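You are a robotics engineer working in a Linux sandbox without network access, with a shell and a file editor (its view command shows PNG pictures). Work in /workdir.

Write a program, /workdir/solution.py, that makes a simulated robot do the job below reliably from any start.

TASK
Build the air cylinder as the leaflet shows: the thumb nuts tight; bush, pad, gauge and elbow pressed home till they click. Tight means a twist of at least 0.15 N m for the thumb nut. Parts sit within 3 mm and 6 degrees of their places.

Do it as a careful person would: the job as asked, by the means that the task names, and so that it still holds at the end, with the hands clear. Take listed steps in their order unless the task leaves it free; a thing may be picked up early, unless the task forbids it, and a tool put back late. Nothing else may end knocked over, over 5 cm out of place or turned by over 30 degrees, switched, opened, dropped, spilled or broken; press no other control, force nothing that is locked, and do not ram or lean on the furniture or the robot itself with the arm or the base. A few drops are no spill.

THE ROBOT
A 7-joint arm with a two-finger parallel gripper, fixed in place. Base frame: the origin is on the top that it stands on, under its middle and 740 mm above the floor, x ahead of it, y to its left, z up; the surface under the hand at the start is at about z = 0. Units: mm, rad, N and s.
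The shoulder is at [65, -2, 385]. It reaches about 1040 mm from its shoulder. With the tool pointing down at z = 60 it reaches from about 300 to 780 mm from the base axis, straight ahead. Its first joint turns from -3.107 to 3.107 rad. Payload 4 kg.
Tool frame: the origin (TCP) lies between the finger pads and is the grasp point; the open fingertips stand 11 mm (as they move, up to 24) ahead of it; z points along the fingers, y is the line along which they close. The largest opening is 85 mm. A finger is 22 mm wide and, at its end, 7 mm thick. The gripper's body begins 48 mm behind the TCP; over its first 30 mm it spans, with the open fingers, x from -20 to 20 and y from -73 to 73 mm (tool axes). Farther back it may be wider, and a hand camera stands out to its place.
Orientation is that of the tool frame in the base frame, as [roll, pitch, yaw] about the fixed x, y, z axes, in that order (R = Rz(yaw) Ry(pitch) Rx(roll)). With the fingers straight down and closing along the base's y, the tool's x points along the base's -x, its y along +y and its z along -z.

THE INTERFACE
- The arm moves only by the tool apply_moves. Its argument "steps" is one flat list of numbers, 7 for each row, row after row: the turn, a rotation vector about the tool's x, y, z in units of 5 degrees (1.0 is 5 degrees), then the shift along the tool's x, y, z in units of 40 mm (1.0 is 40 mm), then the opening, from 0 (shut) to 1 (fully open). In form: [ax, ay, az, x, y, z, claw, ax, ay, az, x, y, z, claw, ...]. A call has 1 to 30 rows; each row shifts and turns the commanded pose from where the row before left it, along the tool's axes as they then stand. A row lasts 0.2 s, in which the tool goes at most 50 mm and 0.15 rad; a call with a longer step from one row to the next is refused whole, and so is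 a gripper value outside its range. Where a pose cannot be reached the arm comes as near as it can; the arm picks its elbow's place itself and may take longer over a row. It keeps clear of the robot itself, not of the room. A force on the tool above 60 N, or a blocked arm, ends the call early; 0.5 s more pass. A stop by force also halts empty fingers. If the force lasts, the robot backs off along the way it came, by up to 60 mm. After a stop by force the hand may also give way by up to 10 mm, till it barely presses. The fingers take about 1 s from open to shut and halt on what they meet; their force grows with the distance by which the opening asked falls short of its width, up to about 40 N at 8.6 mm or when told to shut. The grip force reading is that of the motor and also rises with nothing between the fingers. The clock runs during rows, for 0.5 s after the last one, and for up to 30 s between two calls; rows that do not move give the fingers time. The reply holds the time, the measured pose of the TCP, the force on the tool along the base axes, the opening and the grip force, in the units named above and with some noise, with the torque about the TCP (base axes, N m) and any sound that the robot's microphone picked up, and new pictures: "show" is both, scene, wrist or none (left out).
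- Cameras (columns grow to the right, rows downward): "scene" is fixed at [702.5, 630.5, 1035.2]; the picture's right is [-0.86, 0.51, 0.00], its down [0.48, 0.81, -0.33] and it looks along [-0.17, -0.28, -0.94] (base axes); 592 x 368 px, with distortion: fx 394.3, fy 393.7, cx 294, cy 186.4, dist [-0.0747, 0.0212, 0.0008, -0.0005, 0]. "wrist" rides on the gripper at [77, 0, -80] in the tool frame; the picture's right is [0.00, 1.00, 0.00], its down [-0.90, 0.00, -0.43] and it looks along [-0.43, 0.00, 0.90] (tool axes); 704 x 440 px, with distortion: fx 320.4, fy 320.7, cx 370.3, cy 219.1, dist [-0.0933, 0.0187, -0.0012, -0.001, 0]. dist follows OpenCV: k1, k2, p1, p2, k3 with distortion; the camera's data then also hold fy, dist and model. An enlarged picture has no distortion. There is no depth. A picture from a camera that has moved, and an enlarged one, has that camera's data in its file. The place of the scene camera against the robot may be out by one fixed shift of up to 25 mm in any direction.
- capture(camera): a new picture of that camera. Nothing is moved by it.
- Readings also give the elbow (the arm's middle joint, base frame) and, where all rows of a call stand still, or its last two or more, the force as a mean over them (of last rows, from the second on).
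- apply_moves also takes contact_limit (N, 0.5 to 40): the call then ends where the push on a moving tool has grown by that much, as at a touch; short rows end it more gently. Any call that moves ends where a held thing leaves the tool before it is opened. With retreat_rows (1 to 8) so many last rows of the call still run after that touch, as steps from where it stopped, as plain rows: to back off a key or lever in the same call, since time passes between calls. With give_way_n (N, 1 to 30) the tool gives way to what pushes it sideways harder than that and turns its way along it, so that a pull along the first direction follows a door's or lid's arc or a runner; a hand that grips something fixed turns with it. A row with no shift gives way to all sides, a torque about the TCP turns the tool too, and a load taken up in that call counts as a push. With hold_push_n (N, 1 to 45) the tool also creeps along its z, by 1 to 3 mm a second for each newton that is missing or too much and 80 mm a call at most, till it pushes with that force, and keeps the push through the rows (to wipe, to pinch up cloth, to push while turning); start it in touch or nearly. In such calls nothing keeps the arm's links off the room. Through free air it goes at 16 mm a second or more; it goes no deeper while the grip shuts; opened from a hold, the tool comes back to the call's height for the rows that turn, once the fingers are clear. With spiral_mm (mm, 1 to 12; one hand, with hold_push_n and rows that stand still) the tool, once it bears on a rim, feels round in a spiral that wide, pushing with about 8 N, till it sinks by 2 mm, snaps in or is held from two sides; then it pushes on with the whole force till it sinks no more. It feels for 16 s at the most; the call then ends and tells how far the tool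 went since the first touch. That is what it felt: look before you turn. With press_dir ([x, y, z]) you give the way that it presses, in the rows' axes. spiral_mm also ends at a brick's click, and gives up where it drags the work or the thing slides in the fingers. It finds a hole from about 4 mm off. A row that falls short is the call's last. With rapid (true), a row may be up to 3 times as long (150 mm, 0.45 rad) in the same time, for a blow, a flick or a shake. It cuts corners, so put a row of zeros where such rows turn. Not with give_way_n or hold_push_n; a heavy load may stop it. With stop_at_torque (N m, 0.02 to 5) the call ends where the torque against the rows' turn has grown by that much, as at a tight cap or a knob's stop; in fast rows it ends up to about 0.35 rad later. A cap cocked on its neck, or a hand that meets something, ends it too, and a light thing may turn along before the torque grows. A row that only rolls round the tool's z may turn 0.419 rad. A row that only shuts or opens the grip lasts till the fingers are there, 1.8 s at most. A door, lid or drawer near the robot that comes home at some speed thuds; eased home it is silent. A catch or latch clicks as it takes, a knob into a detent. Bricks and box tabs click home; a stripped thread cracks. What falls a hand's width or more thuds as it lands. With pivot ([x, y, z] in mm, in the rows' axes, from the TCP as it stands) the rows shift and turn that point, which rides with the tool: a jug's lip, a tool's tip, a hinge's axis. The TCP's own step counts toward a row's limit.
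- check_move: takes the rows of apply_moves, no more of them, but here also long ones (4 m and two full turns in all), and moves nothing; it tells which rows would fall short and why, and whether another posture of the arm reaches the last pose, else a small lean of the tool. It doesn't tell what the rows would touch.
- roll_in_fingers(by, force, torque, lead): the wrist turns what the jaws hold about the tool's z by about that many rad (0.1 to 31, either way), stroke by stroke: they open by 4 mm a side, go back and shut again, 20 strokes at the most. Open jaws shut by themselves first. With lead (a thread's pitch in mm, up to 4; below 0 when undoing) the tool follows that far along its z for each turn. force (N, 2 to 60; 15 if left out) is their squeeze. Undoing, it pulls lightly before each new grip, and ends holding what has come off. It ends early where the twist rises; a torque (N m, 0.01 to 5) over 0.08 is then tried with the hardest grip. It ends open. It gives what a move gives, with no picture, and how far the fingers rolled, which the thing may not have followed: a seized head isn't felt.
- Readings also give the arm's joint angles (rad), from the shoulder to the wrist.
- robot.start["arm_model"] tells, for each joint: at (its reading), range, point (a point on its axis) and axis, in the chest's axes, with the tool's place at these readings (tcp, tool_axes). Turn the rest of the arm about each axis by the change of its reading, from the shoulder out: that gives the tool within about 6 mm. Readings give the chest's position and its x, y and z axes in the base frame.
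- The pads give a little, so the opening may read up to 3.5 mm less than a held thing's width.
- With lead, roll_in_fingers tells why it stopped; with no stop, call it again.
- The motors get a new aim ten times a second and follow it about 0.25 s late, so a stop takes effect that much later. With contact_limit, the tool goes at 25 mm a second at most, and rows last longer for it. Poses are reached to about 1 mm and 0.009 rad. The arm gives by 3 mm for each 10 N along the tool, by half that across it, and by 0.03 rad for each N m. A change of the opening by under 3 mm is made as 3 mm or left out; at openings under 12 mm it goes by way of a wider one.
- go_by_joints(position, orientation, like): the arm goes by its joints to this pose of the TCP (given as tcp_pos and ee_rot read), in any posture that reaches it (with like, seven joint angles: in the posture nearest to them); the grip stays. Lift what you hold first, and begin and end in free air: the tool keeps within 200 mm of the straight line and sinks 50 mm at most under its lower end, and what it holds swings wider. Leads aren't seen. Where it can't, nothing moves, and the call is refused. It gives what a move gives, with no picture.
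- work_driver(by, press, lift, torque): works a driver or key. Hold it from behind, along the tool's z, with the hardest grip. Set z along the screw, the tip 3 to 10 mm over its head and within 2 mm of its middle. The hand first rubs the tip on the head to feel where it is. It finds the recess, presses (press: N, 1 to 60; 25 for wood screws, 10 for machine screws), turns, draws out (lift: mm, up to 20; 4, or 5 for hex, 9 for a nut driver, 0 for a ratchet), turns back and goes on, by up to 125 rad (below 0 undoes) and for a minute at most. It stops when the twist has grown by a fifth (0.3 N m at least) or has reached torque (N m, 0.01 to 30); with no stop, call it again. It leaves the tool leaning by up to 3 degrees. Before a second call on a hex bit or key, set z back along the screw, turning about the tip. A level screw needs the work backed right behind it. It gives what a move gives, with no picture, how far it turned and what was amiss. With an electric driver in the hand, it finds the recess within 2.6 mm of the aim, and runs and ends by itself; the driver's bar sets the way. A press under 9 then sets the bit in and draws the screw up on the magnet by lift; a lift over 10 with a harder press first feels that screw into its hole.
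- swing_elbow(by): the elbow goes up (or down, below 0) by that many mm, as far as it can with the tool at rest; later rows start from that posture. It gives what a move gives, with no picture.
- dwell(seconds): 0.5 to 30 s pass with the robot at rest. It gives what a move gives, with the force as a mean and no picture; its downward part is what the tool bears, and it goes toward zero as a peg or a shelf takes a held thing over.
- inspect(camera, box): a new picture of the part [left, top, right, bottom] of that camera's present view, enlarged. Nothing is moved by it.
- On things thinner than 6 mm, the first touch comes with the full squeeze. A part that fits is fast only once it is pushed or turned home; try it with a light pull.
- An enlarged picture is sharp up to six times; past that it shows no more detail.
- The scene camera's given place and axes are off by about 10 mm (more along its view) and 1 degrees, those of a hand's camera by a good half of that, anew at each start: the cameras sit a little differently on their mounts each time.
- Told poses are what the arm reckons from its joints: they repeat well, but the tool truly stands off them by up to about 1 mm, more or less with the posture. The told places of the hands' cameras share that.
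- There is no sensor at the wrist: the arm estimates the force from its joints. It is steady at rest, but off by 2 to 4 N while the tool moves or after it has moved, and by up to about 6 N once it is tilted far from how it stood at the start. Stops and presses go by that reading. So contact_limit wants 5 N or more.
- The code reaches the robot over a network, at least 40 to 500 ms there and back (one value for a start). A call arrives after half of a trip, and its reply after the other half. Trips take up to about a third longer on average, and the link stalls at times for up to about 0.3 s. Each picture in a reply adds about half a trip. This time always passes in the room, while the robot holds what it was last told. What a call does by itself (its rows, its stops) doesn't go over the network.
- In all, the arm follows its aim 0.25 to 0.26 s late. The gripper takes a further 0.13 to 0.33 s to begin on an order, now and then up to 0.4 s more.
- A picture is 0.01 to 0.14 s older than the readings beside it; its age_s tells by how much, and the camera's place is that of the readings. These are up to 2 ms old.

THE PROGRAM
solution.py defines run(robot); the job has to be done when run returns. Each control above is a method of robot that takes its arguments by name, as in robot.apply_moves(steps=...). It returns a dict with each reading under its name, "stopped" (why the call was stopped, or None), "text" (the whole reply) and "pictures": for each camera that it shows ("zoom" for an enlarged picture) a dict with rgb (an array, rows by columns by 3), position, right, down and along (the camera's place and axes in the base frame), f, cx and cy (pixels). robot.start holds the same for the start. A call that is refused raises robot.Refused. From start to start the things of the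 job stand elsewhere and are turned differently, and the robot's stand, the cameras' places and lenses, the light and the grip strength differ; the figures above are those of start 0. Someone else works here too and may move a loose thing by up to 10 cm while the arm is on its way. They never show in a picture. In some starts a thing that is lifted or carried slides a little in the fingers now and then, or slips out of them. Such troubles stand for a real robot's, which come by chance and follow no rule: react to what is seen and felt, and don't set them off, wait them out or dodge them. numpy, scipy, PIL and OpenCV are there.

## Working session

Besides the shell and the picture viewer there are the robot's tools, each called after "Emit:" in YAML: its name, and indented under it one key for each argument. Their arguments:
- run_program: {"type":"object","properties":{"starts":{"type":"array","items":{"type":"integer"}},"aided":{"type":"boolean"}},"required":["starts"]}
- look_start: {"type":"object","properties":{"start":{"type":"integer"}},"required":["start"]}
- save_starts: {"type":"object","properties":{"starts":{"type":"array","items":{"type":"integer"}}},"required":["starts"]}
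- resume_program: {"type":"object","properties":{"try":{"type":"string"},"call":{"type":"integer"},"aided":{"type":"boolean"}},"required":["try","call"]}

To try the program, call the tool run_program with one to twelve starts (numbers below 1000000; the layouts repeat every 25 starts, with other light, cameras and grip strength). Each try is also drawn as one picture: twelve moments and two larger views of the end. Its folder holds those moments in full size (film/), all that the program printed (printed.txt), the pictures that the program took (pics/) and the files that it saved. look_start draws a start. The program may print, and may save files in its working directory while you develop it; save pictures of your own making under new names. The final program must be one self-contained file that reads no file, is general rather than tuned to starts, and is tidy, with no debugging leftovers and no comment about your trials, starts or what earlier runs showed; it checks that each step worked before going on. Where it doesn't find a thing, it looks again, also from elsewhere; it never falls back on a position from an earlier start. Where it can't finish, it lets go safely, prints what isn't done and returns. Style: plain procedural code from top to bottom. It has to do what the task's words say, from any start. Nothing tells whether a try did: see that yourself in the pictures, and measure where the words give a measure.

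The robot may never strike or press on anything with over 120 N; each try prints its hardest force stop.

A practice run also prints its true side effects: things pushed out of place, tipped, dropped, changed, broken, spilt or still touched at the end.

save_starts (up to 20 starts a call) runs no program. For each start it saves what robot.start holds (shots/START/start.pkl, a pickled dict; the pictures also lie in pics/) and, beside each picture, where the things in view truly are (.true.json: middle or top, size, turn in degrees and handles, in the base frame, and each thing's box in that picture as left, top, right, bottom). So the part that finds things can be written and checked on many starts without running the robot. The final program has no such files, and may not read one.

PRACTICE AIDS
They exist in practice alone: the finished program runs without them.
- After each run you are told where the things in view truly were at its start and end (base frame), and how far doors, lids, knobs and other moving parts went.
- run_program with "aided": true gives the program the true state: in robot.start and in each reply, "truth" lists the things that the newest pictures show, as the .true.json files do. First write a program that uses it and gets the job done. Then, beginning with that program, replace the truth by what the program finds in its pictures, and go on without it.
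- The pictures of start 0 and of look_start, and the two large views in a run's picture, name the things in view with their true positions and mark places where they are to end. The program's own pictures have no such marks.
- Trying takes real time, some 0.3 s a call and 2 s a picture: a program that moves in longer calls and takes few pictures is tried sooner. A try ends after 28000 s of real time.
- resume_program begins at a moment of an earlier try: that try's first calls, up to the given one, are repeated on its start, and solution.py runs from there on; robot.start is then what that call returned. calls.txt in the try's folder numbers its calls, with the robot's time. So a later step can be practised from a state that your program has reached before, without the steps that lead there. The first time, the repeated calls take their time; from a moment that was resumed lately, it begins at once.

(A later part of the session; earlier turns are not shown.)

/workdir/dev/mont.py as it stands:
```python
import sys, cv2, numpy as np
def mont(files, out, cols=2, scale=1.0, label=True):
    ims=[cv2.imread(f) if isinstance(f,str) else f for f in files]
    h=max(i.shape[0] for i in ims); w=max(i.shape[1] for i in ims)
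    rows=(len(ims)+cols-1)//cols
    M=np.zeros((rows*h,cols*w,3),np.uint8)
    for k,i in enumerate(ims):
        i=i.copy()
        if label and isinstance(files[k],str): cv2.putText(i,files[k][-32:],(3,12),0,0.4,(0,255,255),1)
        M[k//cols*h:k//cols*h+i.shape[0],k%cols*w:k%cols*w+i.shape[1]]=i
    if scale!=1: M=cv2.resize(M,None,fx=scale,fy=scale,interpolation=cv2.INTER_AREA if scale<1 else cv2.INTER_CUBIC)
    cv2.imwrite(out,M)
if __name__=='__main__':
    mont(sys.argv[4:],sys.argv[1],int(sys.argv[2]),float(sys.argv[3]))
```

```bash
cd /workdir/dev; cat lib1.py; echo ------; cat geo.py; echo ------; cat fit0.py; echo ------; cat parts0.py; echo -----; cat t2.py
```

```text
import numpy as np, cv2, pickle, time
from scipy.spatial.transform import Rotation as Rot
S={}
def rv(v): return Rot.from_rotvec(v).as_matrix()
def pose(r): return np.array(r['tcp_pos'],float), Rot.from_euler('xyz',r['ee_rot']).as_matrix()
def wrap(a): return (a+np.pi)%(2*np.pi)-np.pi
SH=np.array([60.,0,385]); LA,LB,LC=420.8,314.3,309.5
def ik(p,R):
    W=p-LC*R[:,2]-SH; d=np.linalg.norm(W)
    if not 250<d<730: return None
    q1=np.arctan2(W[1],W[0]); q4=np.arccos((d*d-LA*LA-LB*LB)/(2*LA*LB))
    q2=np.arctan2(np.hypot(W[0],W[1]),W[2])-np.arctan2(LB*np.sin(q4),LA+LB*np.cos(q4))
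    F=rv([0,0,q1])@rv([0,q2+q4,0])
    M=F.T@R@np.diag([-1.,-1,1])
    a,b,c=Rot.from_matrix(M).as_euler('ZYZ')
    if abs(a)>np.pi/2+0.5: a,b,c=wrap(a+np.pi),-b,wrap(c+np.pi)
    return np.array([q1,q2,0,q4,-a,b,-c])
def down(yaw): return rv([0,0,yaw])@np.diag([1.,-1,-1])   # tool x points along yaw
def rows_to(p0,R0,p1,R1,claw,step=45,ang=0.14):
    r=Rot.from_matrix(R0.T@R1).as_rotvec()
    n=max(1,int(np.ceil(max(np.linalg.norm(p1-p0)/step,np.linalg.norm(r)/ang))))
    out=[];R=R0
    for i in range(n):
        out.append(list(np.degrees(r/n)/5)+list(R.T@(p1-p0)/n/40)+[claw])
        R=R@rv(r/n)
    return out
def goto(robot,p,R,claw=1,**kw):
    p0,R0=pose(S['r'])
    rows=rows_to(p0,R0,np.array(p,float),R,claw)
    for i in range(0,len(rows),30):
        S['r']=robot.apply_moves(steps=[float(x) for r in rows[i:i+30] for x in r],**kw)
    return S['r']
def jgo(robot,p,R):
    q=ik(np.array(p,float),R)
    S['r']=robot.go_by_joints(position=[float(x) for x in p],orientation=[float(x) for x in Rot.from_matrix(R).as_euler('xyz')],like=[float(x) for x in q])
    return q
CAMP=np.array([77,0,-80.]); CAMR=np.array([[0,1,0],[-0.9025,0,-0.4307],[-0.4307,0,0.9025]]).T
def cam_now():
    p,R=pose(S['r']); c=dict(S['lens']); Rc=R@CAMR
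    c.update(position=p+R@CAMP,right=Rc[:,0],down=Rc[:,1],along=Rc[:,2]); return c
def proj(pic,P):
    d=np.atleast_2d(P)-pic['position']
    x=d@pic['right']/(d@pic['along']); y=d@pic['down']/(d@pic['along'])
    if 'dist' in pic:
        k1,k2,p1,p2,k3=pic['dist']; r2=x*x+y*y; g=1+k1*r2+k2*r2*r2+k3*r2**3
        x,y=x*g+2*p1*x*y+p2*(r2+2*x*x),y*g+p1*(r2+2*y*y)+2*p2*x*y
    return np.c_[x*pic['f']+pic['cx'],y*pic.get('fy',pic['f'])+pic['cy']]
def zoom(robot,P,size):
    pic=cam_now(); P=np.array(P,float)
    u,v=proj(pic,P)[0]
    H,W=pic['rgb'].shape[:2]
    h=np.clip(size*pic['f']/((P-pic['position'])@pic['along']),H/6,H); w=h*W/H
    l=np.clip(u-w/2,0,W-w); t=np.clip(v-h/2,0,H-h)
    return robot.inspect(camera='wrist',box=[int(l),int(t),int(l+w),int(t+h)])
def aim(P,dist,yaw,tilt=0):
    R=down(yaw)@rv([0,tilt,0]); a=R@CAMR[:,2]
    return np.array(P)-a*dist-R@CAMP,R
------
import numpy as np, cv2
from scipy.spatial.transform import Rotation

X, Y, Z = np.eye(3)

def unit(v):
    return v / (np.linalg.norm(v, axis=-1, keepdims=True) + 1e-12)

def frame(at=(0, 0, 0), turn=(0, 0, 0)):
    T = np.eye(4)
    T[:3, :3] = cv2.Rodrigues(np.array(turn, float))[0]
    T[:3, 3] = at
    return T

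def inv(T):
    U = np.eye(4)
    U[:3, :3] = T[:3, :3].T
    U[:3, 3] = -T[:3, :3].T @ T[:3, 3]
    return U

def apply(T, P):
    return np.asarray(P, float) @ T[:3, :3].T + T[:3, 3]

def solid(colour, outer, bore=None, corners=None, at=(0, 0, 0), turn=(0, 0, 0), hole=False):
    return dict(colour=colour, outer=np.array(outer, float), bore=None if bore is None else np.array(bore, float),
                corners=None if corners is None else np.array(corners, float), T=frame(at, turn), hole=hole)

def block(colour, x0, x1, y0, y1, z0, z1):
    return solid(colour, [(z0, 1), (z1, 1)], corners=[(x0, y0), (x1, y0), (x1, y1), (x0, y1)])

def inside(s, P, margin=0.0):
    z = P[..., 2]
    o = s['outer']
    ok = (z > o[0, 0] + margin) & (z < o[-1, 0] - margin)
    r = np.interp(z, o[:, 0], o[:, 1])
    if s['corners'] is None:
        rho = np.hypot(P[..., 0], P[..., 1])
        ok &= rho < r - margin
    else:
        for a, b in zip(s['corners'], np.roll(s['corners'], -1, 0)):
            n = unit(np.array([b[1] - a[1], a[0] - b[0]]))
            ok &= P[..., 0] * n[0] + P[..., 1] * n[1] < r * (a @ n) - margin
    if s['bore'] is not None:
        ok &= np.hypot(P[..., 0], P[..., 1]) > np.interp(z, *s['bore'].T) + margin
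    return ok

def bounds(s):
    c = np.array([[-1., -1], [1, 1]]) if s['corners'] is None else s['corners']
    r = s['outer'][:, 1].max()
    return np.r_[c.min(0) * r, s['outer'][0, 0]], np.r_[c.max(0) * r, s['outer'][-1, 0]]

def hidden(solids, P, eye):
    out = np.zeros(len(P), bool)
    for s in solids:
        if s['hole'] or s['colour'] == 'clear':
            continue
        U = inv(s['T'])
        p = apply(U, P)
        d = unit(apply(U, eye) - p) + 1e-9
        lo, hi = bounds(s)
        a, b = (lo - p) / d, (hi - p) / d
        t0, t1 = np.minimum(a, b).max(1).clip(0), np.maximum(a, b).min(1)
        k = np.flatnonzero((t1 > t0 + 0.2) & ~out)
        t = t0[k, None] + (t1 - t0)[k, None] * np.linspace(0.2, 1, 12) ** 2
        out[k] = inside(s, p[k, None] + t[..., None] * d[k, None], 0.08).any(1)
    return out

def outline(solids, eye, step):
    Ps, Ds, ids = [], [], []
    for si, s in enumerate(solids):
        P, D, I = [], [], []
        def line(a, b, i):
            n = int(np.linalg.norm(b - a) / step)
            P.append(a + np.outer((np.arange(n) + 0.5) / max(n, 1), b - a))
            D.append(np.tile(unit(b - a), (n, 1))); I.append(np.full(n, i))
        def ring(z, r, i):
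            a = np.linspace(0, 2 * np.pi, max(8, int(6.3 * r / step)), endpoint=False)
            P.append(np.c_[r * np.cos(a), r * np.sin(a), 0 * a + z])
            D.append(np.c_[-np.sin(a), np.cos(a), 0 * a]); I.append(np.full(len(a), i))
        e = apply(inv(s['T']), eye)
        o = s['outer']
        if s['corners'] is None:
            for i, (z, r) in enumerate(o):
                ring(z, r, i)
            for i, ((z0, r0), (z1, r1)) in enumerate(zip(o, o[1:])):
                if z1 - z0 >= step:
                    c = (r0 + (r1 - r0) / (z1 - z0) * (e[2] - z0)) / np.hypot(e[0], e[1])
                    if abs(c) < 1:
                        for a in np.arctan2(e[1], e[0]) + np.arccos(c) * np.array([-1, 1]):
                            u = np.array([np.cos(a), np.sin(a), 0])
                            line(r0 * u + z0 * Z, r1 * u + z1 * Z, 30 + i)
        else:
            for a, b in zip(s['corners'], np.roll(s['corners'], -1, 0)):
                for i, (z, r) in enumerate(o):
                    line(np.r_[a * r, z], np.r_[b * r, z], i)
                line(np.r_[a * o[0, 1], o[0, 0]], np.r_[a * o[-1, 1], o[-1, 0]], 30)
        if s['bore'] is not None:
            for i, (z, r) in enumerate(s['bore']):
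                ring(z, r, 50 + i)
        Ps.append(apply(s['T'], np.vstack(P)))
        Ds.append(np.vstack(D) @ s['T'][:3, :3].T); ids.append(np.concatenate(I) + 100 * si)
    P, D = np.vstack(Ps), np.vstack(Ds)
    k = ~hidden(solids, P, eye)
    return P[k], D[k], np.concatenate(ids)[k]

def to_view(z):
    u, _, vt = np.linalg.svd(np.c_[z['right'], z['down'], z['along']])
    T = np.eye(4); T[:3, :3] = u @ vt; T[:3, 3] = z['position']
    return dict(told=T, f=z['f'], c=np.array([z['cx'], z['cy']]), rgb=z['rgb'])

def project(v, Pc):
    return Pc[..., :2] / Pc[..., 2:] * v['f'] + v['c']

def sample(img, uv):
    uv = uv.astype(np.float32)
    return cv2.remap(img, uv[..., 0], uv[..., 1], cv2.INTER_LINEAR, borderMode=cv2.BORDER_REPLICATE)

def snap(v, uv, n, reach):
    if 'smooth' not in v:
        v['smooth'] = cv2.GaussianBlur(v['rgb'].astype(np.float32), (0, 0), 0.8)
    m = int(np.ceil(reach)) + 2
    t = np.arange(-m, m + 1.)
    along = n[:, ::-1] * [1, -1]
    line = sum(sample(v['smooth'], uv[:, None] + t[:, None] * n[:, None] + s * along[:, None]) for s in (-1.5, 0, 1.5)) / 3
    g = np.linalg.norm(line[:, 2:] - line[:, :-2], axis=2) / 2
    a, b, c = g[:, :-2], g[:, 1:-1], g[:, 2:]
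    t = t[2:-2]
    merit = np.where((b >= a) & (b > c), np.sqrt(b), 0) * np.exp(-0.7 * (t / reach) ** 2)
    i, j = np.arange(len(uv)), merit.argmax(1)
    a, b, c = a[i, j], b[i, j], c[i, j]
    off = t[j] + np.clip(0.5 * (a - c) / (a - 2 * b + c - 1e-6), -0.5, 0.5)
    return off, np.where(merit[i, j] > 0, b * b / (b * b + 16), 0)

def edge_data(v, C, solids, step, reach):
    """C: part -> camera"""
    P, D, ids = outline(solids, inv(C)[:3, 3], step)
    Pc = apply(C, P)
    uv = project(v, Pc)
    h, w = v['rgb'].shape[:2]
    k = (uv > 4).all(1) & (uv[:, 0] < w - 5) & (uv[:, 1] < h - 5) & (Pc[:, 2] > 20)
    P, D, ids, Pc, uv = P[k], D[k], ids[k], Pc[k], uv[k]
    if len(P) == 0: return None
    n = unit(project(v, apply(C, P + 0.1 * D)) - uv)[:, ::-1] * [1, -1]
    scale = v['f'] / Pc[:, 2]
    off, wt = snap(v, uv, n, max(1.5, reach * scale.mean()))
    return dict(P=P, uv=uv, n=n, off=off, wt=wt, scale=scale, ids=ids, D=D)

def draw(v, C, solids, step=1.5, k=1):
    P, D, ids = outline(solids, inv(C)[:3, 3], step)
    im = cv2.resize(v['rgb'][..., ::-1].copy(), None, fx=k, fy=k, interpolation=cv2.INTER_CUBIC)
    for u in (project(v, apply(C, P)) + 0.5) * k - 0.5:
        if abs(u).max() < 4000: cv2.circle(im, (int(u[0] * 16), int(u[1] * 16)), 12, (255, 0, 255), -1, cv2.LINE_AA, 4)
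    return im
------
import sys,pickle; sys.path.insert(0,'/workdir/dev')
from geo import *
from mont import mont
from scipy.optimize import least_squares
np.set_printoptions(suppress=True,precision=3,linewidth=150)
def refine(V,solids,T,M,free,reaches=(3,2,1,0.7,0.5,0.5),step=2,mount=False):
    free=np.array(free,bool)
    for reach in reaches:
        E=[(v,edge_data(v,inv(v['told']@M)@T,solids,step,reach)) for v in V]
        E=[(v,e) for v,e in E if e]
        def un(x):
            a=np.zeros(6); a[free]=x[:free.sum()]; b=x[free.sum():] if mount else np.zeros(6)
            return T@frame(a[:3],a[3:]/100),M@frame(b[:3],b[3:]/100)
        def res(x):
            T1,M1=un(x)
            return np.concatenate([(((project(v,apply(inv(v['told']@M1)@T1,e['P']))-e['uv'])*e['n']).sum(1)-e['off'])/e['scale']*e['wt'] for v,e in E]+[x*0.02])
        r=least_squares(res,np.zeros(free.sum()+6*mount),loss='cauchy',f_scale=reach/3); T,M=un(r.x)
    return T,M,np.median(abs(r.fun))
def dims(VT,solids,reach=1.0,step=1):
    G={}
    for v,C in VT:
        e=edge_data(v,C,solids,step,reach)
        if not e: continue
        for i in np.unique(e['ids']):
            s=solids[i//100]; k=e['ids']==i; P=e['P'][k]; ax=s['T'][:3,2]
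            d=P-s['T'][:3,3]; out=unit(d-np.outer(d@ax,ax)); sub=np.zeros(k.sum(),int)
            if s['corners'] is not None and i%100<30:
                out=unit(np.cross(e['D'][k],ax)); 
                if len(s['corners'])==4: sub=(abs(out[:,0])<0.5)*1
            J=np.stack([((project(v,apply(C,P+0.1*u))-e['uv'][k])*e['n'][k]).sum(1)*10/e['scale'][k] for u in (out,ax)],1)
            for j in np.unique(sub): G.setdefault((i,j),[]).append(np.c_[J,e['off'][k]/e['scale'][k],e['wt'][k]][sub==j])
    for (i,j),g in sorted(G.items()):
        g=np.vstack(g); s=solids[i//100]; n=i%100
        if len(g)<8: continue
        r=least_squares(lambda x:np.r_[(g[:,:2]@x-g[:,2])*g[:,3],x*0.3],[0,0],loss='cauchy',f_scale=0.15)
        base=s['outer'][n] if n<30 else s['outer'][n-30] if n<50 else s['bore'][n-50]
        print(f"{i//100}:{n}{'xy'[j] if s['corners'] is not None else ''} (z,r)={base} n={len(g)} w={g[:,3].mean():.2f} dz={r.x[1]:.2f} dr={r.x[0]:.2f} res={np.median(abs(r.fun)):.2f}")
def hexa(): return [(np.cos(a),np.sin(a)) for a in np.arange(6)*np.pi/3]
------
from fit0 import *
H=hexa(); H2=[(b,a) for a,b in H][::-1]
PARTS=dict(
 barrel=[solid('clear',[(0,27),(70,27)],[(0,23),(70,23)])],
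 piston=[solid('steel',[(0,21),(1.5,22.5),(5,22.5)]),solid('black',[(5,22.7),(10,22.7)]),solid('steel',[(10,22.5),(14,22.5),(15,21.5)]),solid('steel',[(15,6),(121,6),(122,5)]),solid('steel',[(122,4),(129.5,4),(131,2.7)])],
 tube=[solid('blue',[(0,11.5),(1,12.5),(19,12.5),(20,11.5)],[(0,8),(1.5,6.5),(18.5,6.5),(20,8)])],
 ring=[solid('orange',[(0,10.5),(1,11.5),(9,11.5),(10,10.5)],[(0,7.7),(1.2,6.5),(8.8,6.5),(10,7.7)])],
 spring=[solid('clear',[(1,16.5),(42,16.5)],[(1,14.3),(42,14.3)])],
 cap=[solid('red',[(0,20.4),(2,22.6),(6,22.6)],[(0,9.2),(6,9.2)]),solid('red',[(6,1),(22,1)],[(6,9.2),(22,9.2)],corners=[(-40,-40),(40,-40),(40,40),(-40,40)]),solid('red',[(22,15),(34,15)],[(22,9.2),(33,9.2),(34,10.2)])]+[solid('black',[(22,3.8)],at=(x,y,0),hole=True) for x in(-31,31) for y in (-31,31)],
 nut=[solid('brass',[(0,6.5),(.5,7),(9,7)],[(0,4.5),(1.2,3.3),(9,3.3)]),solid('brass',[(9,10),(10,11),(20,11),(21,10)],[(9,3.3),(21,3.3)])],
 bush=[solid('brass',[(0,8),(1,9),(16,9)],[(0,7.5),(1,6.5),(16,6.5)]),solid('brass',[(16,14),(24,14),(25,13)],[(16,6.5),(25,6.5)])],
 pad=[solid('black',[(0,9),(10,9)]),solid('black',[(10,15),(11,16),(18,16),(20,14)])],
 gauge=[solid('brass',[(0,3),(1,4),(11,4)]),solid('brass',[(11,8),(18,8)],corners=H2),solid('black',[(18,16.5),(19.5,18),(33,18),(34,17)])],
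 elbow=[solid('brass',[(0,4),(1,5),(10,5)]),solid('brass',[(10,9),(15,9)],corners=H2),solid('black',[(15,7.8),(36,7.8),(37,6.8)]),solid('black',[(0,6.5),(17.5,6.5)],at=(0,0,27.5),turn=(np.pi/2,0,0)),solid('red',[(17.5,5.8),(20,5.8)],[(17.5,3),(20,3)],at=(0,0,27.5),turn=(np.pi/2,0,0))])
L,TR=pickle.load(open('runs/009_start1/log.pkl','rb'))
V=[to_view(l[4]) for l in L]
V2=[to_view(l[4]) for l in pickle.load(open('runs/011_start1/log.pkl','rb'))]
T0,M=pickle.load(open('dev/TM1.pkl','rb'))
flip=frame(turn=(np.pi,0,0))
CASES=[('piston',frame((353,388,0)),[V[22],V[23],V2[4],V2[5],V2[6]]),('tube',frame((0,441,0)),[V[24],V[25],V2[3]]),('ring',frame((291,392,0)),[V[26],V[27],V2[6]]),
('spring',frame((222,97,0)),[V[28],V[29],V2[15]]),('cap',frame((742,283,0),(0,0,np.radians(76))),[V[30],V2[12]]),('nut',frame((644,83,0)),[V[31],V[32],V2[8]]),('nut',frame((410,386,21))@flip,[V[33],V[34],V2[7]]),
('bush',frame((280,183,0)),[V[35],V[36],V2[14]]),('pad',frame((543,137,0)),[V[37],V[38],V2[9]]),('gauge',frame((565,275,9),(0,0,np.radians(89))),[V[39],V[40],V2[11]]),
('elbow',frame((491,105,37),(0,0,np.radians(-27)))@frame((0,-5,0))@flip,[V[41],V[42],V2[10]]),('barrel',frame((399,201,39),(np.radians(10),0,0))@frame((0,0,-35)),[V[20],V[21],V2[16]])]
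if __name__=='__main__':
  ims=[]
  for n,T,vs in CASES:
    T,_,r=refine(vs,PARTS[n],T,M,[1,1,1,n=='barrel',n=='barrel',n in('cap','elbow','gauge')],step=1,reaches=(2,1.5,1,.7,.5))
    print('==',n,T[:3,3],r)
    if len(sys.argv)>1 and n in sys.argv:
        VT=[]
        for v in vs:
            T1,_,_=refine([v],PARTS[n],T,M,[1,1,0,0,0,0],step=1,reaches=(.5,.5)); VT.append((v,inv(v['told']@M)@T1))
        dims(VT,PARTS[n],.8,.5)
    v=vs[-1] if n!='piston' else vs[-2]
    im=draw(v,inv(v['told']@M)@T,PARTS[n],.7,2)
    u=project(v,apply(inv(v['told']@M)@T,[0,0,{'piston':120,'cap':20,'barrel':35,'spring':22,'gauge':17,'elbow':18}.get(n,10)]))*2
    w={'cap':900,'barrel':800,'spring':600}.get(n,480)
    ims.append(cv2.resize(cv2.getRectSubPix(im,(w,w),tuple(u))[::-1,::-1],(480,480),interpolation=cv2.INTER_AREA))
  mont(ims,'dev/a.png',4)
-----
from fit0 import *
L,T=pickle.load(open('runs/009_start1/log.pkl','rb'))
V=[to_view(l[4]) for l in L if l[0]=='fix']
L2=pickle.load(open('runs/011_start1/log.pkl','rb'))
V2=[to_view(l[4]) for l in L2]
T,M=pickle.load(open('dev/TM1.pkl','rb'))
FIX=[block('board',-97,97,-52,52,0,8),block('steel',-39,39,-39,39,8,30),block('steel',-92,-39,-15,15,8,30),block('steel',39,92,-15,15,8,30),
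 solid('steel',[(31.5,22.6),(33.8,22.6),(36,20.4)]),
 solid('black',[(30,4.3)],at=(-76,0,0),hole=True),solid('black',[(30,5.3)],at=(76,0,0),hole=True)]
for sx in(-1,1):
  for sy in(-1,1):
    FIX+=[solid('steel',[(30,2.8),(124.5,2.8),(126,2)],at=(31*sx,31*sy,0)),solid('steel',[(8.8,5.5)],at=(84*sx,38*sy,0),hole=True)]
VV=V+V2[:4]
T,M,r=refine(VV,FIX,T,M,[1,1,1,0,0,1],mount=True,reaches=(1,.7,.5,.5))
print(T[:3,3],M[:3,3],r)
VT=[]
for v in VV[:11]:
    T1,_,r=refine([v],FIX,T,M,[1,1,1,0,0,1],reaches=(.7,.5,.4))
    Cv=(v['told']@M)[:3,:3]
    print((T1[:3,3]-T[:3,3])@Cv,round(T1[1,0]-T[1,0],4),round(r,2)); VT.append((v,inv(v['told']@M)@T1))
dims(VT,FIX[:9],.7)
for i in range(5,15):
    s=FIX[i]; G=[]
    for v,C in VT:
        e=edge_data(v,C,FIX,1,.8); k=(e['ids']//100==i)
        J=np.stack([((project(v,apply(C,e['P'][k]+0.1*u))-e['uv'][k])*e['n'][k]).sum(1)*10/e['scale'][k] for u in (X,Y)],1)
        G.append(np.c_[J,e['off'][k]/e['scale'][k]])
    g=np.vstack(G); print(i,s['T'][:2,3]+least_squares(lambda x:g[:,:2]@x-g[:,2],[0,0],loss='cauchy',f_scale=.2).x)
pickle.dump((T,M),open('dev/TM1.pkl','wb'))
```

View /workdir/start0/pics/000_scene.png

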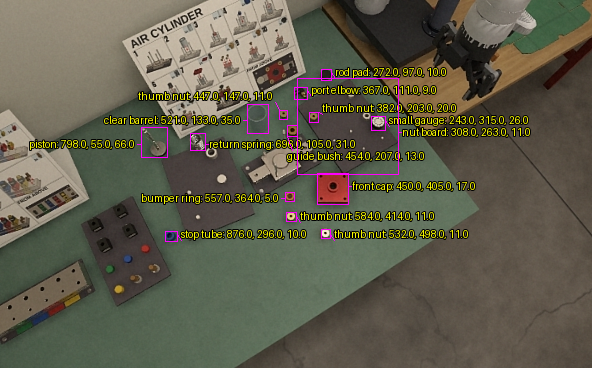

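View /workdir/start0/pics/000_wrist.png

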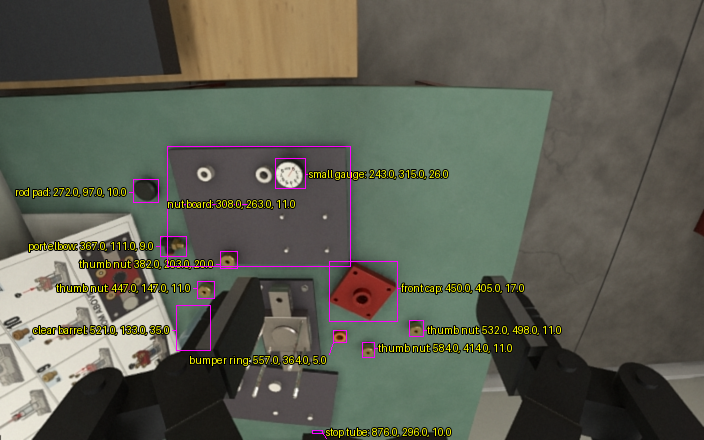

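```bash
cd /workdir; ls shots/0 shots/0/pics; python3 -c "
import json
d=json.load(open('shots/0/pics/000_scene.true.json'))
for t in (d if isinstance(d,list) else d.get('things',d)): print(t)
"; python3 -c "
import pickle
s=pickle.load(open('/workdir/shots/0/start.pkl','rb'))
for k,v in s.items():
    if k!='pictures': print(k,str(v)[:600])
for c,p in s['pictures'].items(): print(c,{k:(v if k!='rgb' else v.shape) for k,v in p.items()})
"
```

```text
shots/0:
pics
start.pkl

shots/0/pics:
000_scene.json
000_scene.png
000_scene.true.json
000_wrist.json
000_wrist.png
000_wrist.true.json
{'name': 'clear barrel', 'centre': [521.0, 133.0, 35.0], 'size': [54.0, 54.0, 70.0], 'yaw': -90.0, 'tilt': 0, 'foot_top_z': [0.0, 70.0], 'box': [247, 104, 268, 133]}
{'name': 'piston', 'centre': [798.0, 55.0, 66.0], 'size': [45.0, 45.0, 131.0], 'yaw': -43.0, 'tilt': 0, 'foot_top_z': [0.0, 131.0], 'box': [141, 127, 167, 157]}
{'name': 'stop tube', 'centre': [876.0, 296.0, 10.0], 'size': [25.0, 25.0, 20.0], 'yaw': 59.0, 'tilt': 0, 'foot_top_z': [0.0, 20.0], 'box': [165, 231, 177, 241]}
{'name': 'bumper ring', 'centre': [557.0, 364.0, 5.0], 'size': [23.0, 23.0, 10.0], 'yaw': 72.0, 'tilt': 0, 'foot_top_z': [0.0, 10.0], 'box': [285, 192, 294, 201]}
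{'name': 'return spring', 'centre': [696.0, 105.0, 31.0], 'size': [33.0, 33.0, 43.0], 'yaw': -17.0, 'tilt': 0, 'foot_top_z': [9.0, 52.0], 'box': [190, 133, 205, 150]}
{'name': 'front cap', 'centre': [450.0, 405.0, 17.0], 'size': [80.0, 80.0, 34.0], 'yaw': -122.0, 'tilt': 0, 'foot_top_z': [0.0, 34.0], 'box': [317, 173, 348, 204]}
{'name': 'thumb nut', 'centre': [532.0, 498.0, 11.0], 'size': [22.0, 22.0, 21.0], 'yaw': -58.0, 'tilt': 0, 'foot_top_z': [0.0, 21.0], 'box': [321, 229, 330, 238]}
{'name': 'thumb nut', 'centre': [584.0, 414.0, 11.0], 'size': [22.0, 22.0, 21.0], 'yaw': 93.0, 'tilt': 0, 'foot_top_z': [0.0, 21.0], 'box': [286, 212, 296, 221]}
{'name': 'thumb nut', 'centre': [382.0, 203.0, 20.0], 'size': [22.0, 22.0, 21.0], 'yaw': -153.0, 'tilt': 0, 'foot_top_z': [9.0, 30.0], 'box': [309, 112, 318, 122]}
{'name': 'thumb nut', 'centre': [447.0, 147.0, 11.0], 'size': [22.0, 22.0, 21.0], 'yaw': -96.0, 'tilt': 0, 'foot_top_z': [0.0, 21.0], 'box': [279, 110, 287, 119]}
{'name': 'guide bush', 'centre': [454.0, 207.0, 13.0], 'size': [28.0, 28.0, 25.0], 'yaw': 7.0, 'tilt': 0, 'foot_top_z': [0.0, 25.0], 'box': [287, 125, 297, 136]}
{'name': 'rod pad', 'centre': [272.0, 97.0, 10.0], 'size': [32.0, 32.0, 20.0], 'yaw': 77.0, 'tilt': 0, 'foot_top_z': [0.0, 20.0], 'box': [321, 69, 331, 80]}
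{'name': 'small gauge', 'centre': [243.0, 315.0, 26.0], 'size': [36.0, 36.0, 34.0], 'yaw': -80.0, 'tilt': 0, 'foot_top_z': [9.0, 43.0], 'box': [371, 116, 385, 130]}
{'name': 'port elbow', 'centre': [367.0, 111.0, 9.0], 'size': [19.0, 27.0, 37.0], 'yaw': -49.0, 'tilt': 94, 'foot_top_z': [-3.0, 21.0], 'box': [294, 87, 307, 99]}
{'name': 'nut board', 'centre': [308.0, 263.0, 11.0], 'size': [184.0, 244.0, 21.0], 'yaw': 180.0, 'tilt': 0, 'foot_top_z': [0.0, 21.0], 'box': [297, 78, 398, 174]}
stopped None
text clock: 0.0
tcp_pos: [199.8, 414.6, 342.7]
ee_rot: [-3.141, 0.0, -3.142]
wrist_force: [0.0, 0.0, 0.0]
torque: [0.0, 0.0, 0.0]
grip_width: 85.2
finger_force: 0.1
joint angles: [1.19, 0.367, -0.073, 1.618, 0.028, 1.159, 1.873]
elbow: [121.0, 137.1, 777.9]
chest position: [-0.1, -0.1, 384.8]
chest axes: [[1.0, 0.0, 0.0], [0.0, 1.0, 0.0], [0.0, 0.0, 1.0]]
clock 0.0
tcp_pos [199.8, 414.6, 342.7]
ee_rot [-3.141, 0.0, -3.142]
wrist_force [0.0, 0.0, 0.0]
torque [0.0, 0.0, 0.0]
grip_width 85.2
finger_force 0.1
joint angles [1.19, 0.367, -0.073, 1.618, 0.028, 1.159, 1.873]
elbow [121.0, 137.1, 777.9]
chest position [-0.1, -0.1, 384.8]
chest axes [[1.0, 0.0, 0.0], [0.0, 1.0, 0.0], [0.0, 0.0, 1.0]]
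arm_model {'at': [1.18997, 0.36582, -0.07295, 1.61757, 0.02862, 1.1589, 1.87187], 'range': [[-3.05433, 3.05433], [-2.19911, 2.19911], [-3.05433, 3.05433], [0.03491, 2.53073], [-3.05433, 3.05433], [-2.04204, 2.04204], [-3.05433, 3.05433]], 'point': [[60.0, 0.0, -128.3], [65.0, -2.0, 0.0], [98.9, 65.5, 196.5], [120.8, 137.3, 393.1], [171.4, 321.7, 309.9], [200.1, 414.5, 267.5], [200.0, 414.6, 100.0]], 'axis': [[0.0, 0.0, 1.0], [-0.9283, 0.3717, 0.0], [-0.133, -0.3321, -0.9338], [-0.9512, 0.3076, 0.0261], [-0.272, -0.8752, 0.4001], [-0.9549, 0.2968, -0.0001], [-0.0002, -0.0002, 1.0]], 'slides': [False, Fal
scene {'position': array([ 702.5,  630.5, 1035.2]), 'right': array([-0.859 ,  0.5119,  0.    ]), 'down': array([ 0.4831,  0.8107, -0.3307]), 'along': array([-0.1693, -0.2841, -0.9437]), 'f': 394.3, 'cx': 294.0, 'cy': 186.4, 'fy': 393.7, 'dist': array([-0.0747,  0.0212,  0.0008, -0.0005,  0.    ]), 'model': 'radial', 'age_s': 0.023, 'rgb': (368, 592, 3)}
wrist {'position': array([122.8, 415.1, 422.8]), 'right': array([-2.e-04,  1.e+00, -8.e-04]), 'down': array([9.025e-01, 5.000e-04, 4.307e-01]), 'along': array([ 4.307e-01, -7.000e-04, -9.025e-01]), 'f': 320.4, 'cx': 370.3, 'cy': 219.1, 'fy': 320.7, 'dist': array([-0.0933,  0.0187, -0.0012, -0.001 ,  0.    ]), 'model': 'radial', 'age_s': 0.038, 'rgb': (440, 704, 3)}
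```

```bash
cd /workdir; cat > dev/c0.py <<'E'
import sys,pickle,json; sys.path.insert(0,'dev')
import numpy as np,cv2
from mont import mont
ims=[]
for k in range(25):
    s=pickle.load(open(f'shots/{k}/start.pkl','rb'))
    im=s['pictures']['wrist']['rgb']; a=im.reshape(-1,3).astype(float)
    g=(a[:,1]>1.12*a[:,0])&(a[:,1]>1.02*a[:,2])&(a[:,1]>50)
    T={}
    for c in('scene','wrist'):
        d=json.load(open(f'shots/{k}/pics/000_{c}.true.json'))
        for t in (d if isinstance(d,list) else d['things']): T[t['name']]=t
    print(k,np.median(a[g],0),round(g.mean(),2),s['tcp_pos'],[(n[:3],T[n]['centre'][:2],T[n]['yaw']) for n in T if 'board' in n or 'leaflet' in n])
    if k in(2,5,7,9,12,14,17,20,22): ims.append(im[...,::-1])
mont(ims,'dev/a.png',3,0.7)
E
python3 dev/c0.py | sed 's/\.0//g'
```

```text
0 [ 97. 120. 103.] 0.31 [199.8, 414.6, 342.7] [('nut', [308, 263], 180)]
1 [130. 150. 121.] 0.27 [188, 419.6, 379.1] [('air', [373, 594], 0), ('pis', [148, 287], 0)]
2 [ 98. 114.  92.] 0.36 [315, 428.6, 346.4] []
3 [100. 113.  88.] 08 [543.2, -13.1, 294.7] [('air', [753, 81], -46), ('pis', [327, -75], -59)]
4 [109. 126. 105.] 0.28 [347.1, 301.8, 356] [('pis', [198, 287], 0), ('air', [409, 589], -1)]
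5 [117. 139. 118.] 0.35 [336.7, 401.4, 319] [('pis', [283, 324], 8), ('air', [492, 578], -2)]
6 [ 98. 110.  83.] 01 [304.7, 298.3, 372] [('nut', [308, 163], -180)]
7 [100. 127.  82.] 0 [540.1, 59, 298.5] [('air', [718, 107], -46), ('pis', [313, 69], -57), ('nut', [657, -251], -45)]
8 [126. 145. 121.] 0.34 [495.2, 58.1, 359.9] [('air', [780, 44], -45), ('pis', [348, -46], -56)]
9 [101. 125. 101.] 0.38 [467.6, -277, 362.4] [('pis', [332, -55], -33)]
10 [ 98. 119. 101.] 0.31 [333.5, 256.6, 366.6] [('pis', [141, 293], -1), ('air', [296, 577], 5)]
11 [118. 137. 109.] 0.31 [446.2, 319.6, 335.7] [('air', [411, 582], 0), ('nut', [633, 299], 2)]
12 [85. 99. 82.] 0.36 [182.3, 422.2, 336.9] []
13 [116. 135. 110.] 0.3 [-83.1, -452.1, 381] []
14 [76. 87. 68.] 0.13 [450.9, 91.6, 367] []
15 [102. 117.  99.] 0.19 [486, 97.5, 402.9] [('air', [530, -133], 180), ('nut', [305, 101], 180)]
16 [120. 142. 116.] 0.33 [481, 205.4, 326.7] [('nut', [642, 287], 0), ('pis', [198, 287], 0)]
17 [101. 124. 100.] 0.31 [460, 4.3, 370.4] []
18 [116. 146. 121.] 0.36 [543.2, 11.9, 347.5] []
19 [119. 140. 116.] 0.31 [458.2, 37.4, 391.4] [('pis', [319, 190], 11)]
20 [120. 146. 128.] 0.38 [505.4, 199.8, 294.2] [('pis', [317, 203], 19), ('nut', [742, 287], 0), ('air', [551, 590], 1)]
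21 [107. 126. 104.] 0.38 [458, -147.4, 354.3] [('pis', [414, -8], -45)]
22 [ 97. 121. 105.] 0.23 [451.2, 3, 395.2] [('air', [528, -26], 176)]
23 [113. 132. 109.] 0.34 [451.2, 90.1, 350.7] [('pis', [248, 287], 0)]
24 [ 94. 115. 102.] 0.3 [528.7, 92.3, 363.6] [('nut', [642, 287], 0)]
```

View /workdir/dev/a.png

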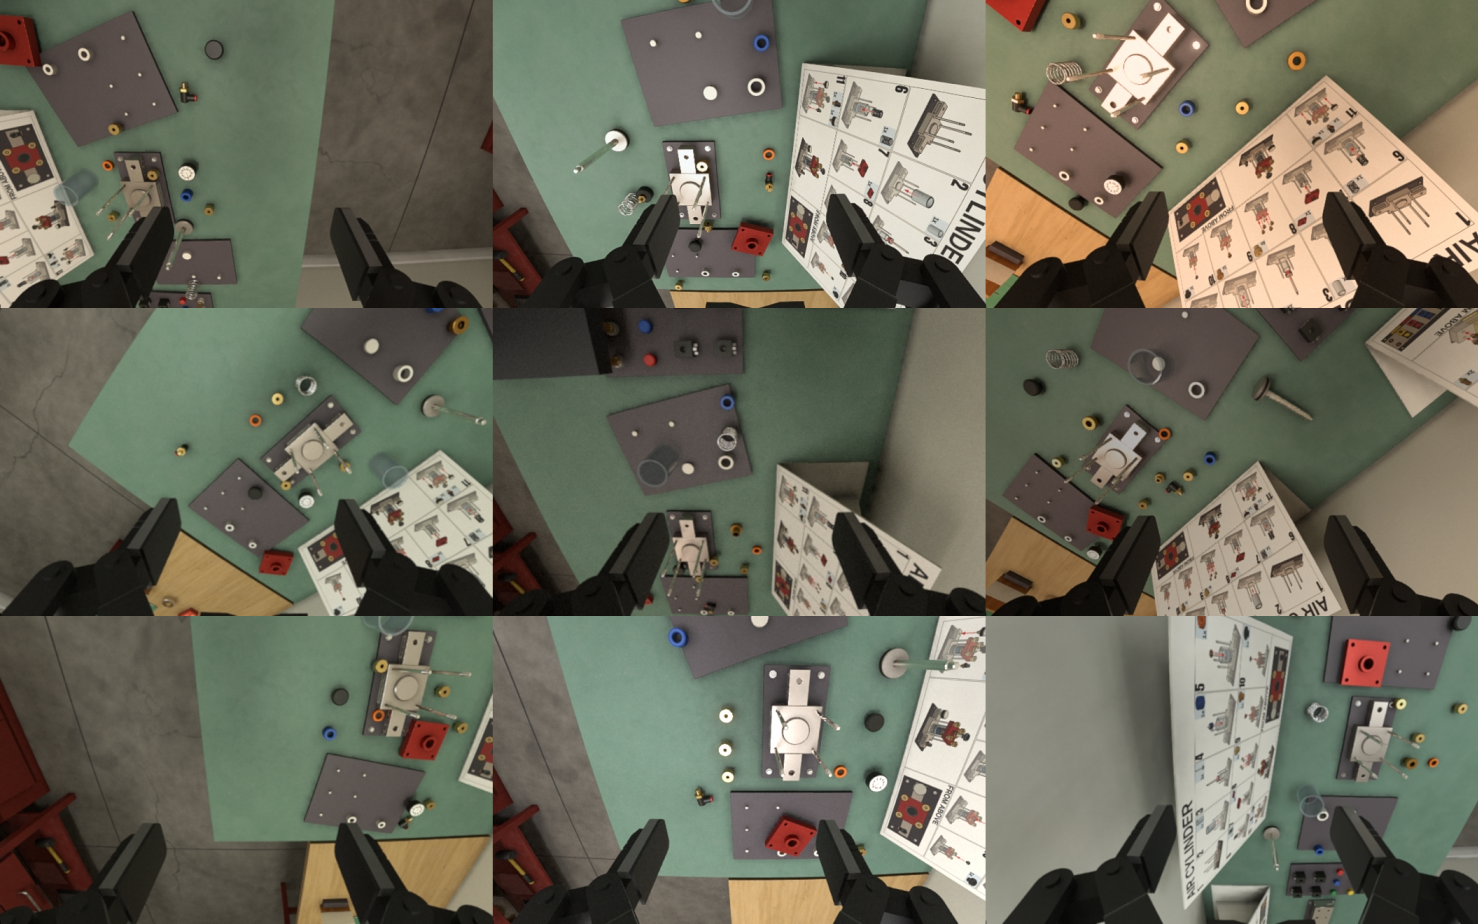

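```bash
cd /workdir; python3 - <<'E'
import pickle,json,numpy as np
for k in range(25):
    s=pickle.load(open(f'shots/{k}/start.pkl','rb')); m=s['arm_model']
    z=[]
    for c in('scene','wrist'):
        d=json.load(open(f'shots/{k}/pics/000_{c}.true.json'))
        z+=[t['foot_top_z'][0] for t in (d if isinstance(d,list) else d['things']) if 'board' in t['name']]
    if k%3==0: print(k,s['chest position'],m['point'][0],set(z),np.round(s['joint angles'],2),round(s['pictures']['wrist']['f']),s['pictures']['wrist']['rgb'].shape,s['pictures']['scene']['rgb'].shape)
print(m.keys(), m['tcp'])
E
sed -n 1,40p runs/011_start1/calls.txt | cut -c1-150 | head -12
```

```text
0 [-0.1, -0.1, 384.8] [60.0, 0.0, -128.3] {0.0} [ 1.19  0.37 -0.07  1.62  0.03  1.16  1.87] 320 (440, 704, 3) (368, 592, 3)
3 [-0.0, -0.0, 384.8] [60.0, 0.0, -128.3] {0.0} [-0.65  0.81 -1.17  1.52  0.76  1.32  2.54] 320 (440, 704, 3) (368, 592, 3)
6 [0.1, 0.0, 384.6] [60.0, 0.0, -128.3] {0.0} [ 0.79  0.23 -0.11  1.71  0.03  1.2   2.23] 320 (440, 704, 3) (368, 592, 3)
9 [0.1, 0.0, 384.7] [60.0, 0.0, -128.3] {0.0} [-0.29  0.49  0.5   1.4  -0.24  1.31 -2.34] 320 (440, 704, 3) (368, 592, 3)
12 [-0.1, -0.1, 384.9] [60.0, 0.0, -128.3] set() [ 1.22  0.38 -0.1   1.62  0.04  1.14  1.82] 320 (440, 704, 3) (368, 592, 3)
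15 [-0.0, -0.1, 384.6] [60.0, 0.0, -128.3] {0.0} [-0.47  0.55 -1.15  1.46  0.5   1.45  2.46] 320 (440, 704, 3) (368, 592, 3)
18 [-0.0, -0.2, 384.9] [60.0, 0.0, -128.3] set() [-0.51  0.63 -0.92  1.43  0.5   1.33  2.7 ] 320 (440, 704, 3) (368, 592, 3)
21 [0.0, 0.2, 384.8] [60.0, 0.0, -128.3] {0.0} [ 0.3   0.42  0.95  1.66 -0.36  1.24 -2.42] 320 (440, 704, 3) (368, 592, 3)
24 [-0.1, 0.1, 384.9] [60.0, 0.0, -128.3] {0.0} [-0.33  0.58 -0.89  1.42  0.45  1.35  2.56] 320 (440, 704, 3) (368, 592, 3)
dict_keys(['at', 'range', 'point', 'axis', 'slides', 'tcp', 'tool_axes']) [528.4, 92.5, -21.3]
1 8.3 s go_by_joints
2 9.7 s apply_moves
3 11.3 s dwell
4 11.7 s inspect
5 12.4 s inspect
6 13.2 s inspect
7 14.1 s inspect
8 14.9 s inspect
9 15.6 s inspect
10 16.3 s inspect
11 17.0 s inspect
12 18.9 s apply_moves
```

```bash
cd /workdir; cat runs/011_start1/pics/004_zoom.json | tr -d '\n '; echo; cat runs/011_start1/pics/008_zoom.json | tr -d '\n '; echo; cat dev/mont.py; python3 - <<'E'
import pickle,numpy as np
from scipy.spatial.transform import Rotation as R
for k in (0,1,2,3,7):
    s=pickle.load(open(f'/workdir/shots/{k}/start.pkl','rb')); p=s['pictures']['wrist']
    Rt=R.from_euler('xyz',s['ee_rot']).as_matrix()
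    print(np.round(Rt.T@(p['position']-s['tcp_pos']),2),np.round(Rt.T@p['along'],4),np.round(Rt.T@p['right'],4),p['f'],p['cx'],p['cy'],p['dist'])
E
```

```text
{"position":[650.4,90.7,265.5],"right":[-0.5685,-0.8227,-0.0024],"down":[-0.413,0.2829,0.8657],"along":[-0.7115,0.4931,-0.5006],"f":1892.2,"cx":350.5,"cy":-34.8,"age_s":0.027}
import sys, cv2, numpy as np
def mont(files, out, cols=2, scale=1.0, label=True):
    ims=[cv2.imread(f) if isinstance(f,str) else f for f in files]
    h=max(i.shape[0] for i in ims); w=max(i.shape[1] for i in ims)
    rows=(len(ims)+cols-1)//cols
    M=np.zeros((rows*h,cols*w,3),np.uint8)
    for k,i in enumerate(ims):
        i=i.copy()
        if label and isinstance(files[k],str): cv2.putText(i,files[k][-32:],(3,12),0,0.4,(0,255,255),1)
        M[k//cols*h:k//cols*h+i.shape[0],k%cols*w:k%cols*w+i.shape[1]]=i
    if scale!=1: M=cv2.resize(M,None,fx=scale,fy=scale,interpolation=cv2.INTER_AREA if scale<1 else cv2.INTER_CUBIC)
    cv2.imwrite(out,M)
if __name__=='__main__':
    mont(sys.argv[4:],sys.argv[1],int(sys.argv[2]),float(sys.argv[3]))
[ 77.     0.42 -80.1 ] [-0.4307  0.      0.9025] [6.e-04 1.e+00 2.e-04] 320.4 370.3 219.1 [-0.0933  0.0187 -0.0012 -0.001   0.    ]
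[ 76.6  -0.3 -79.7] [-0.4311  0.      0.9023] [-0.0021  1.     -0.001 ] 320.4 370.3 219.1 [-0.0933  0.0187 -0.0012 -0.001   0.    ]
[ 76.6   -0.08 -80.  ] [-0.4303  0.      0.9027] [5.e-04 1.e+00 1.e-04] 320.4 370.3 219.1 [-0.0933  0.0187 -0.0012 -0.001   0.    ]
[ 76.5   -0.12 -80.2 ] [-4.313e-01 -9.000e-04  9.022e-01] [-2.4e-03  1.0e+00 -1.0e-04] 320.4 370.3 219.1 [-0.0933  0.0187 -0.0012 -0.001   0.    ]
[ 76.8  -0.3 -79.9] [-4.309e-01  8.000e-04  9.024e-01] [-0.0025  1.     -0.002 ] 320.4 370.3 219.1 [-0.0933  0.0187 -0.0012 -0.001   0.    ]cat: runs/011_start1/pics/004_zoom.json: No such file or directory
```

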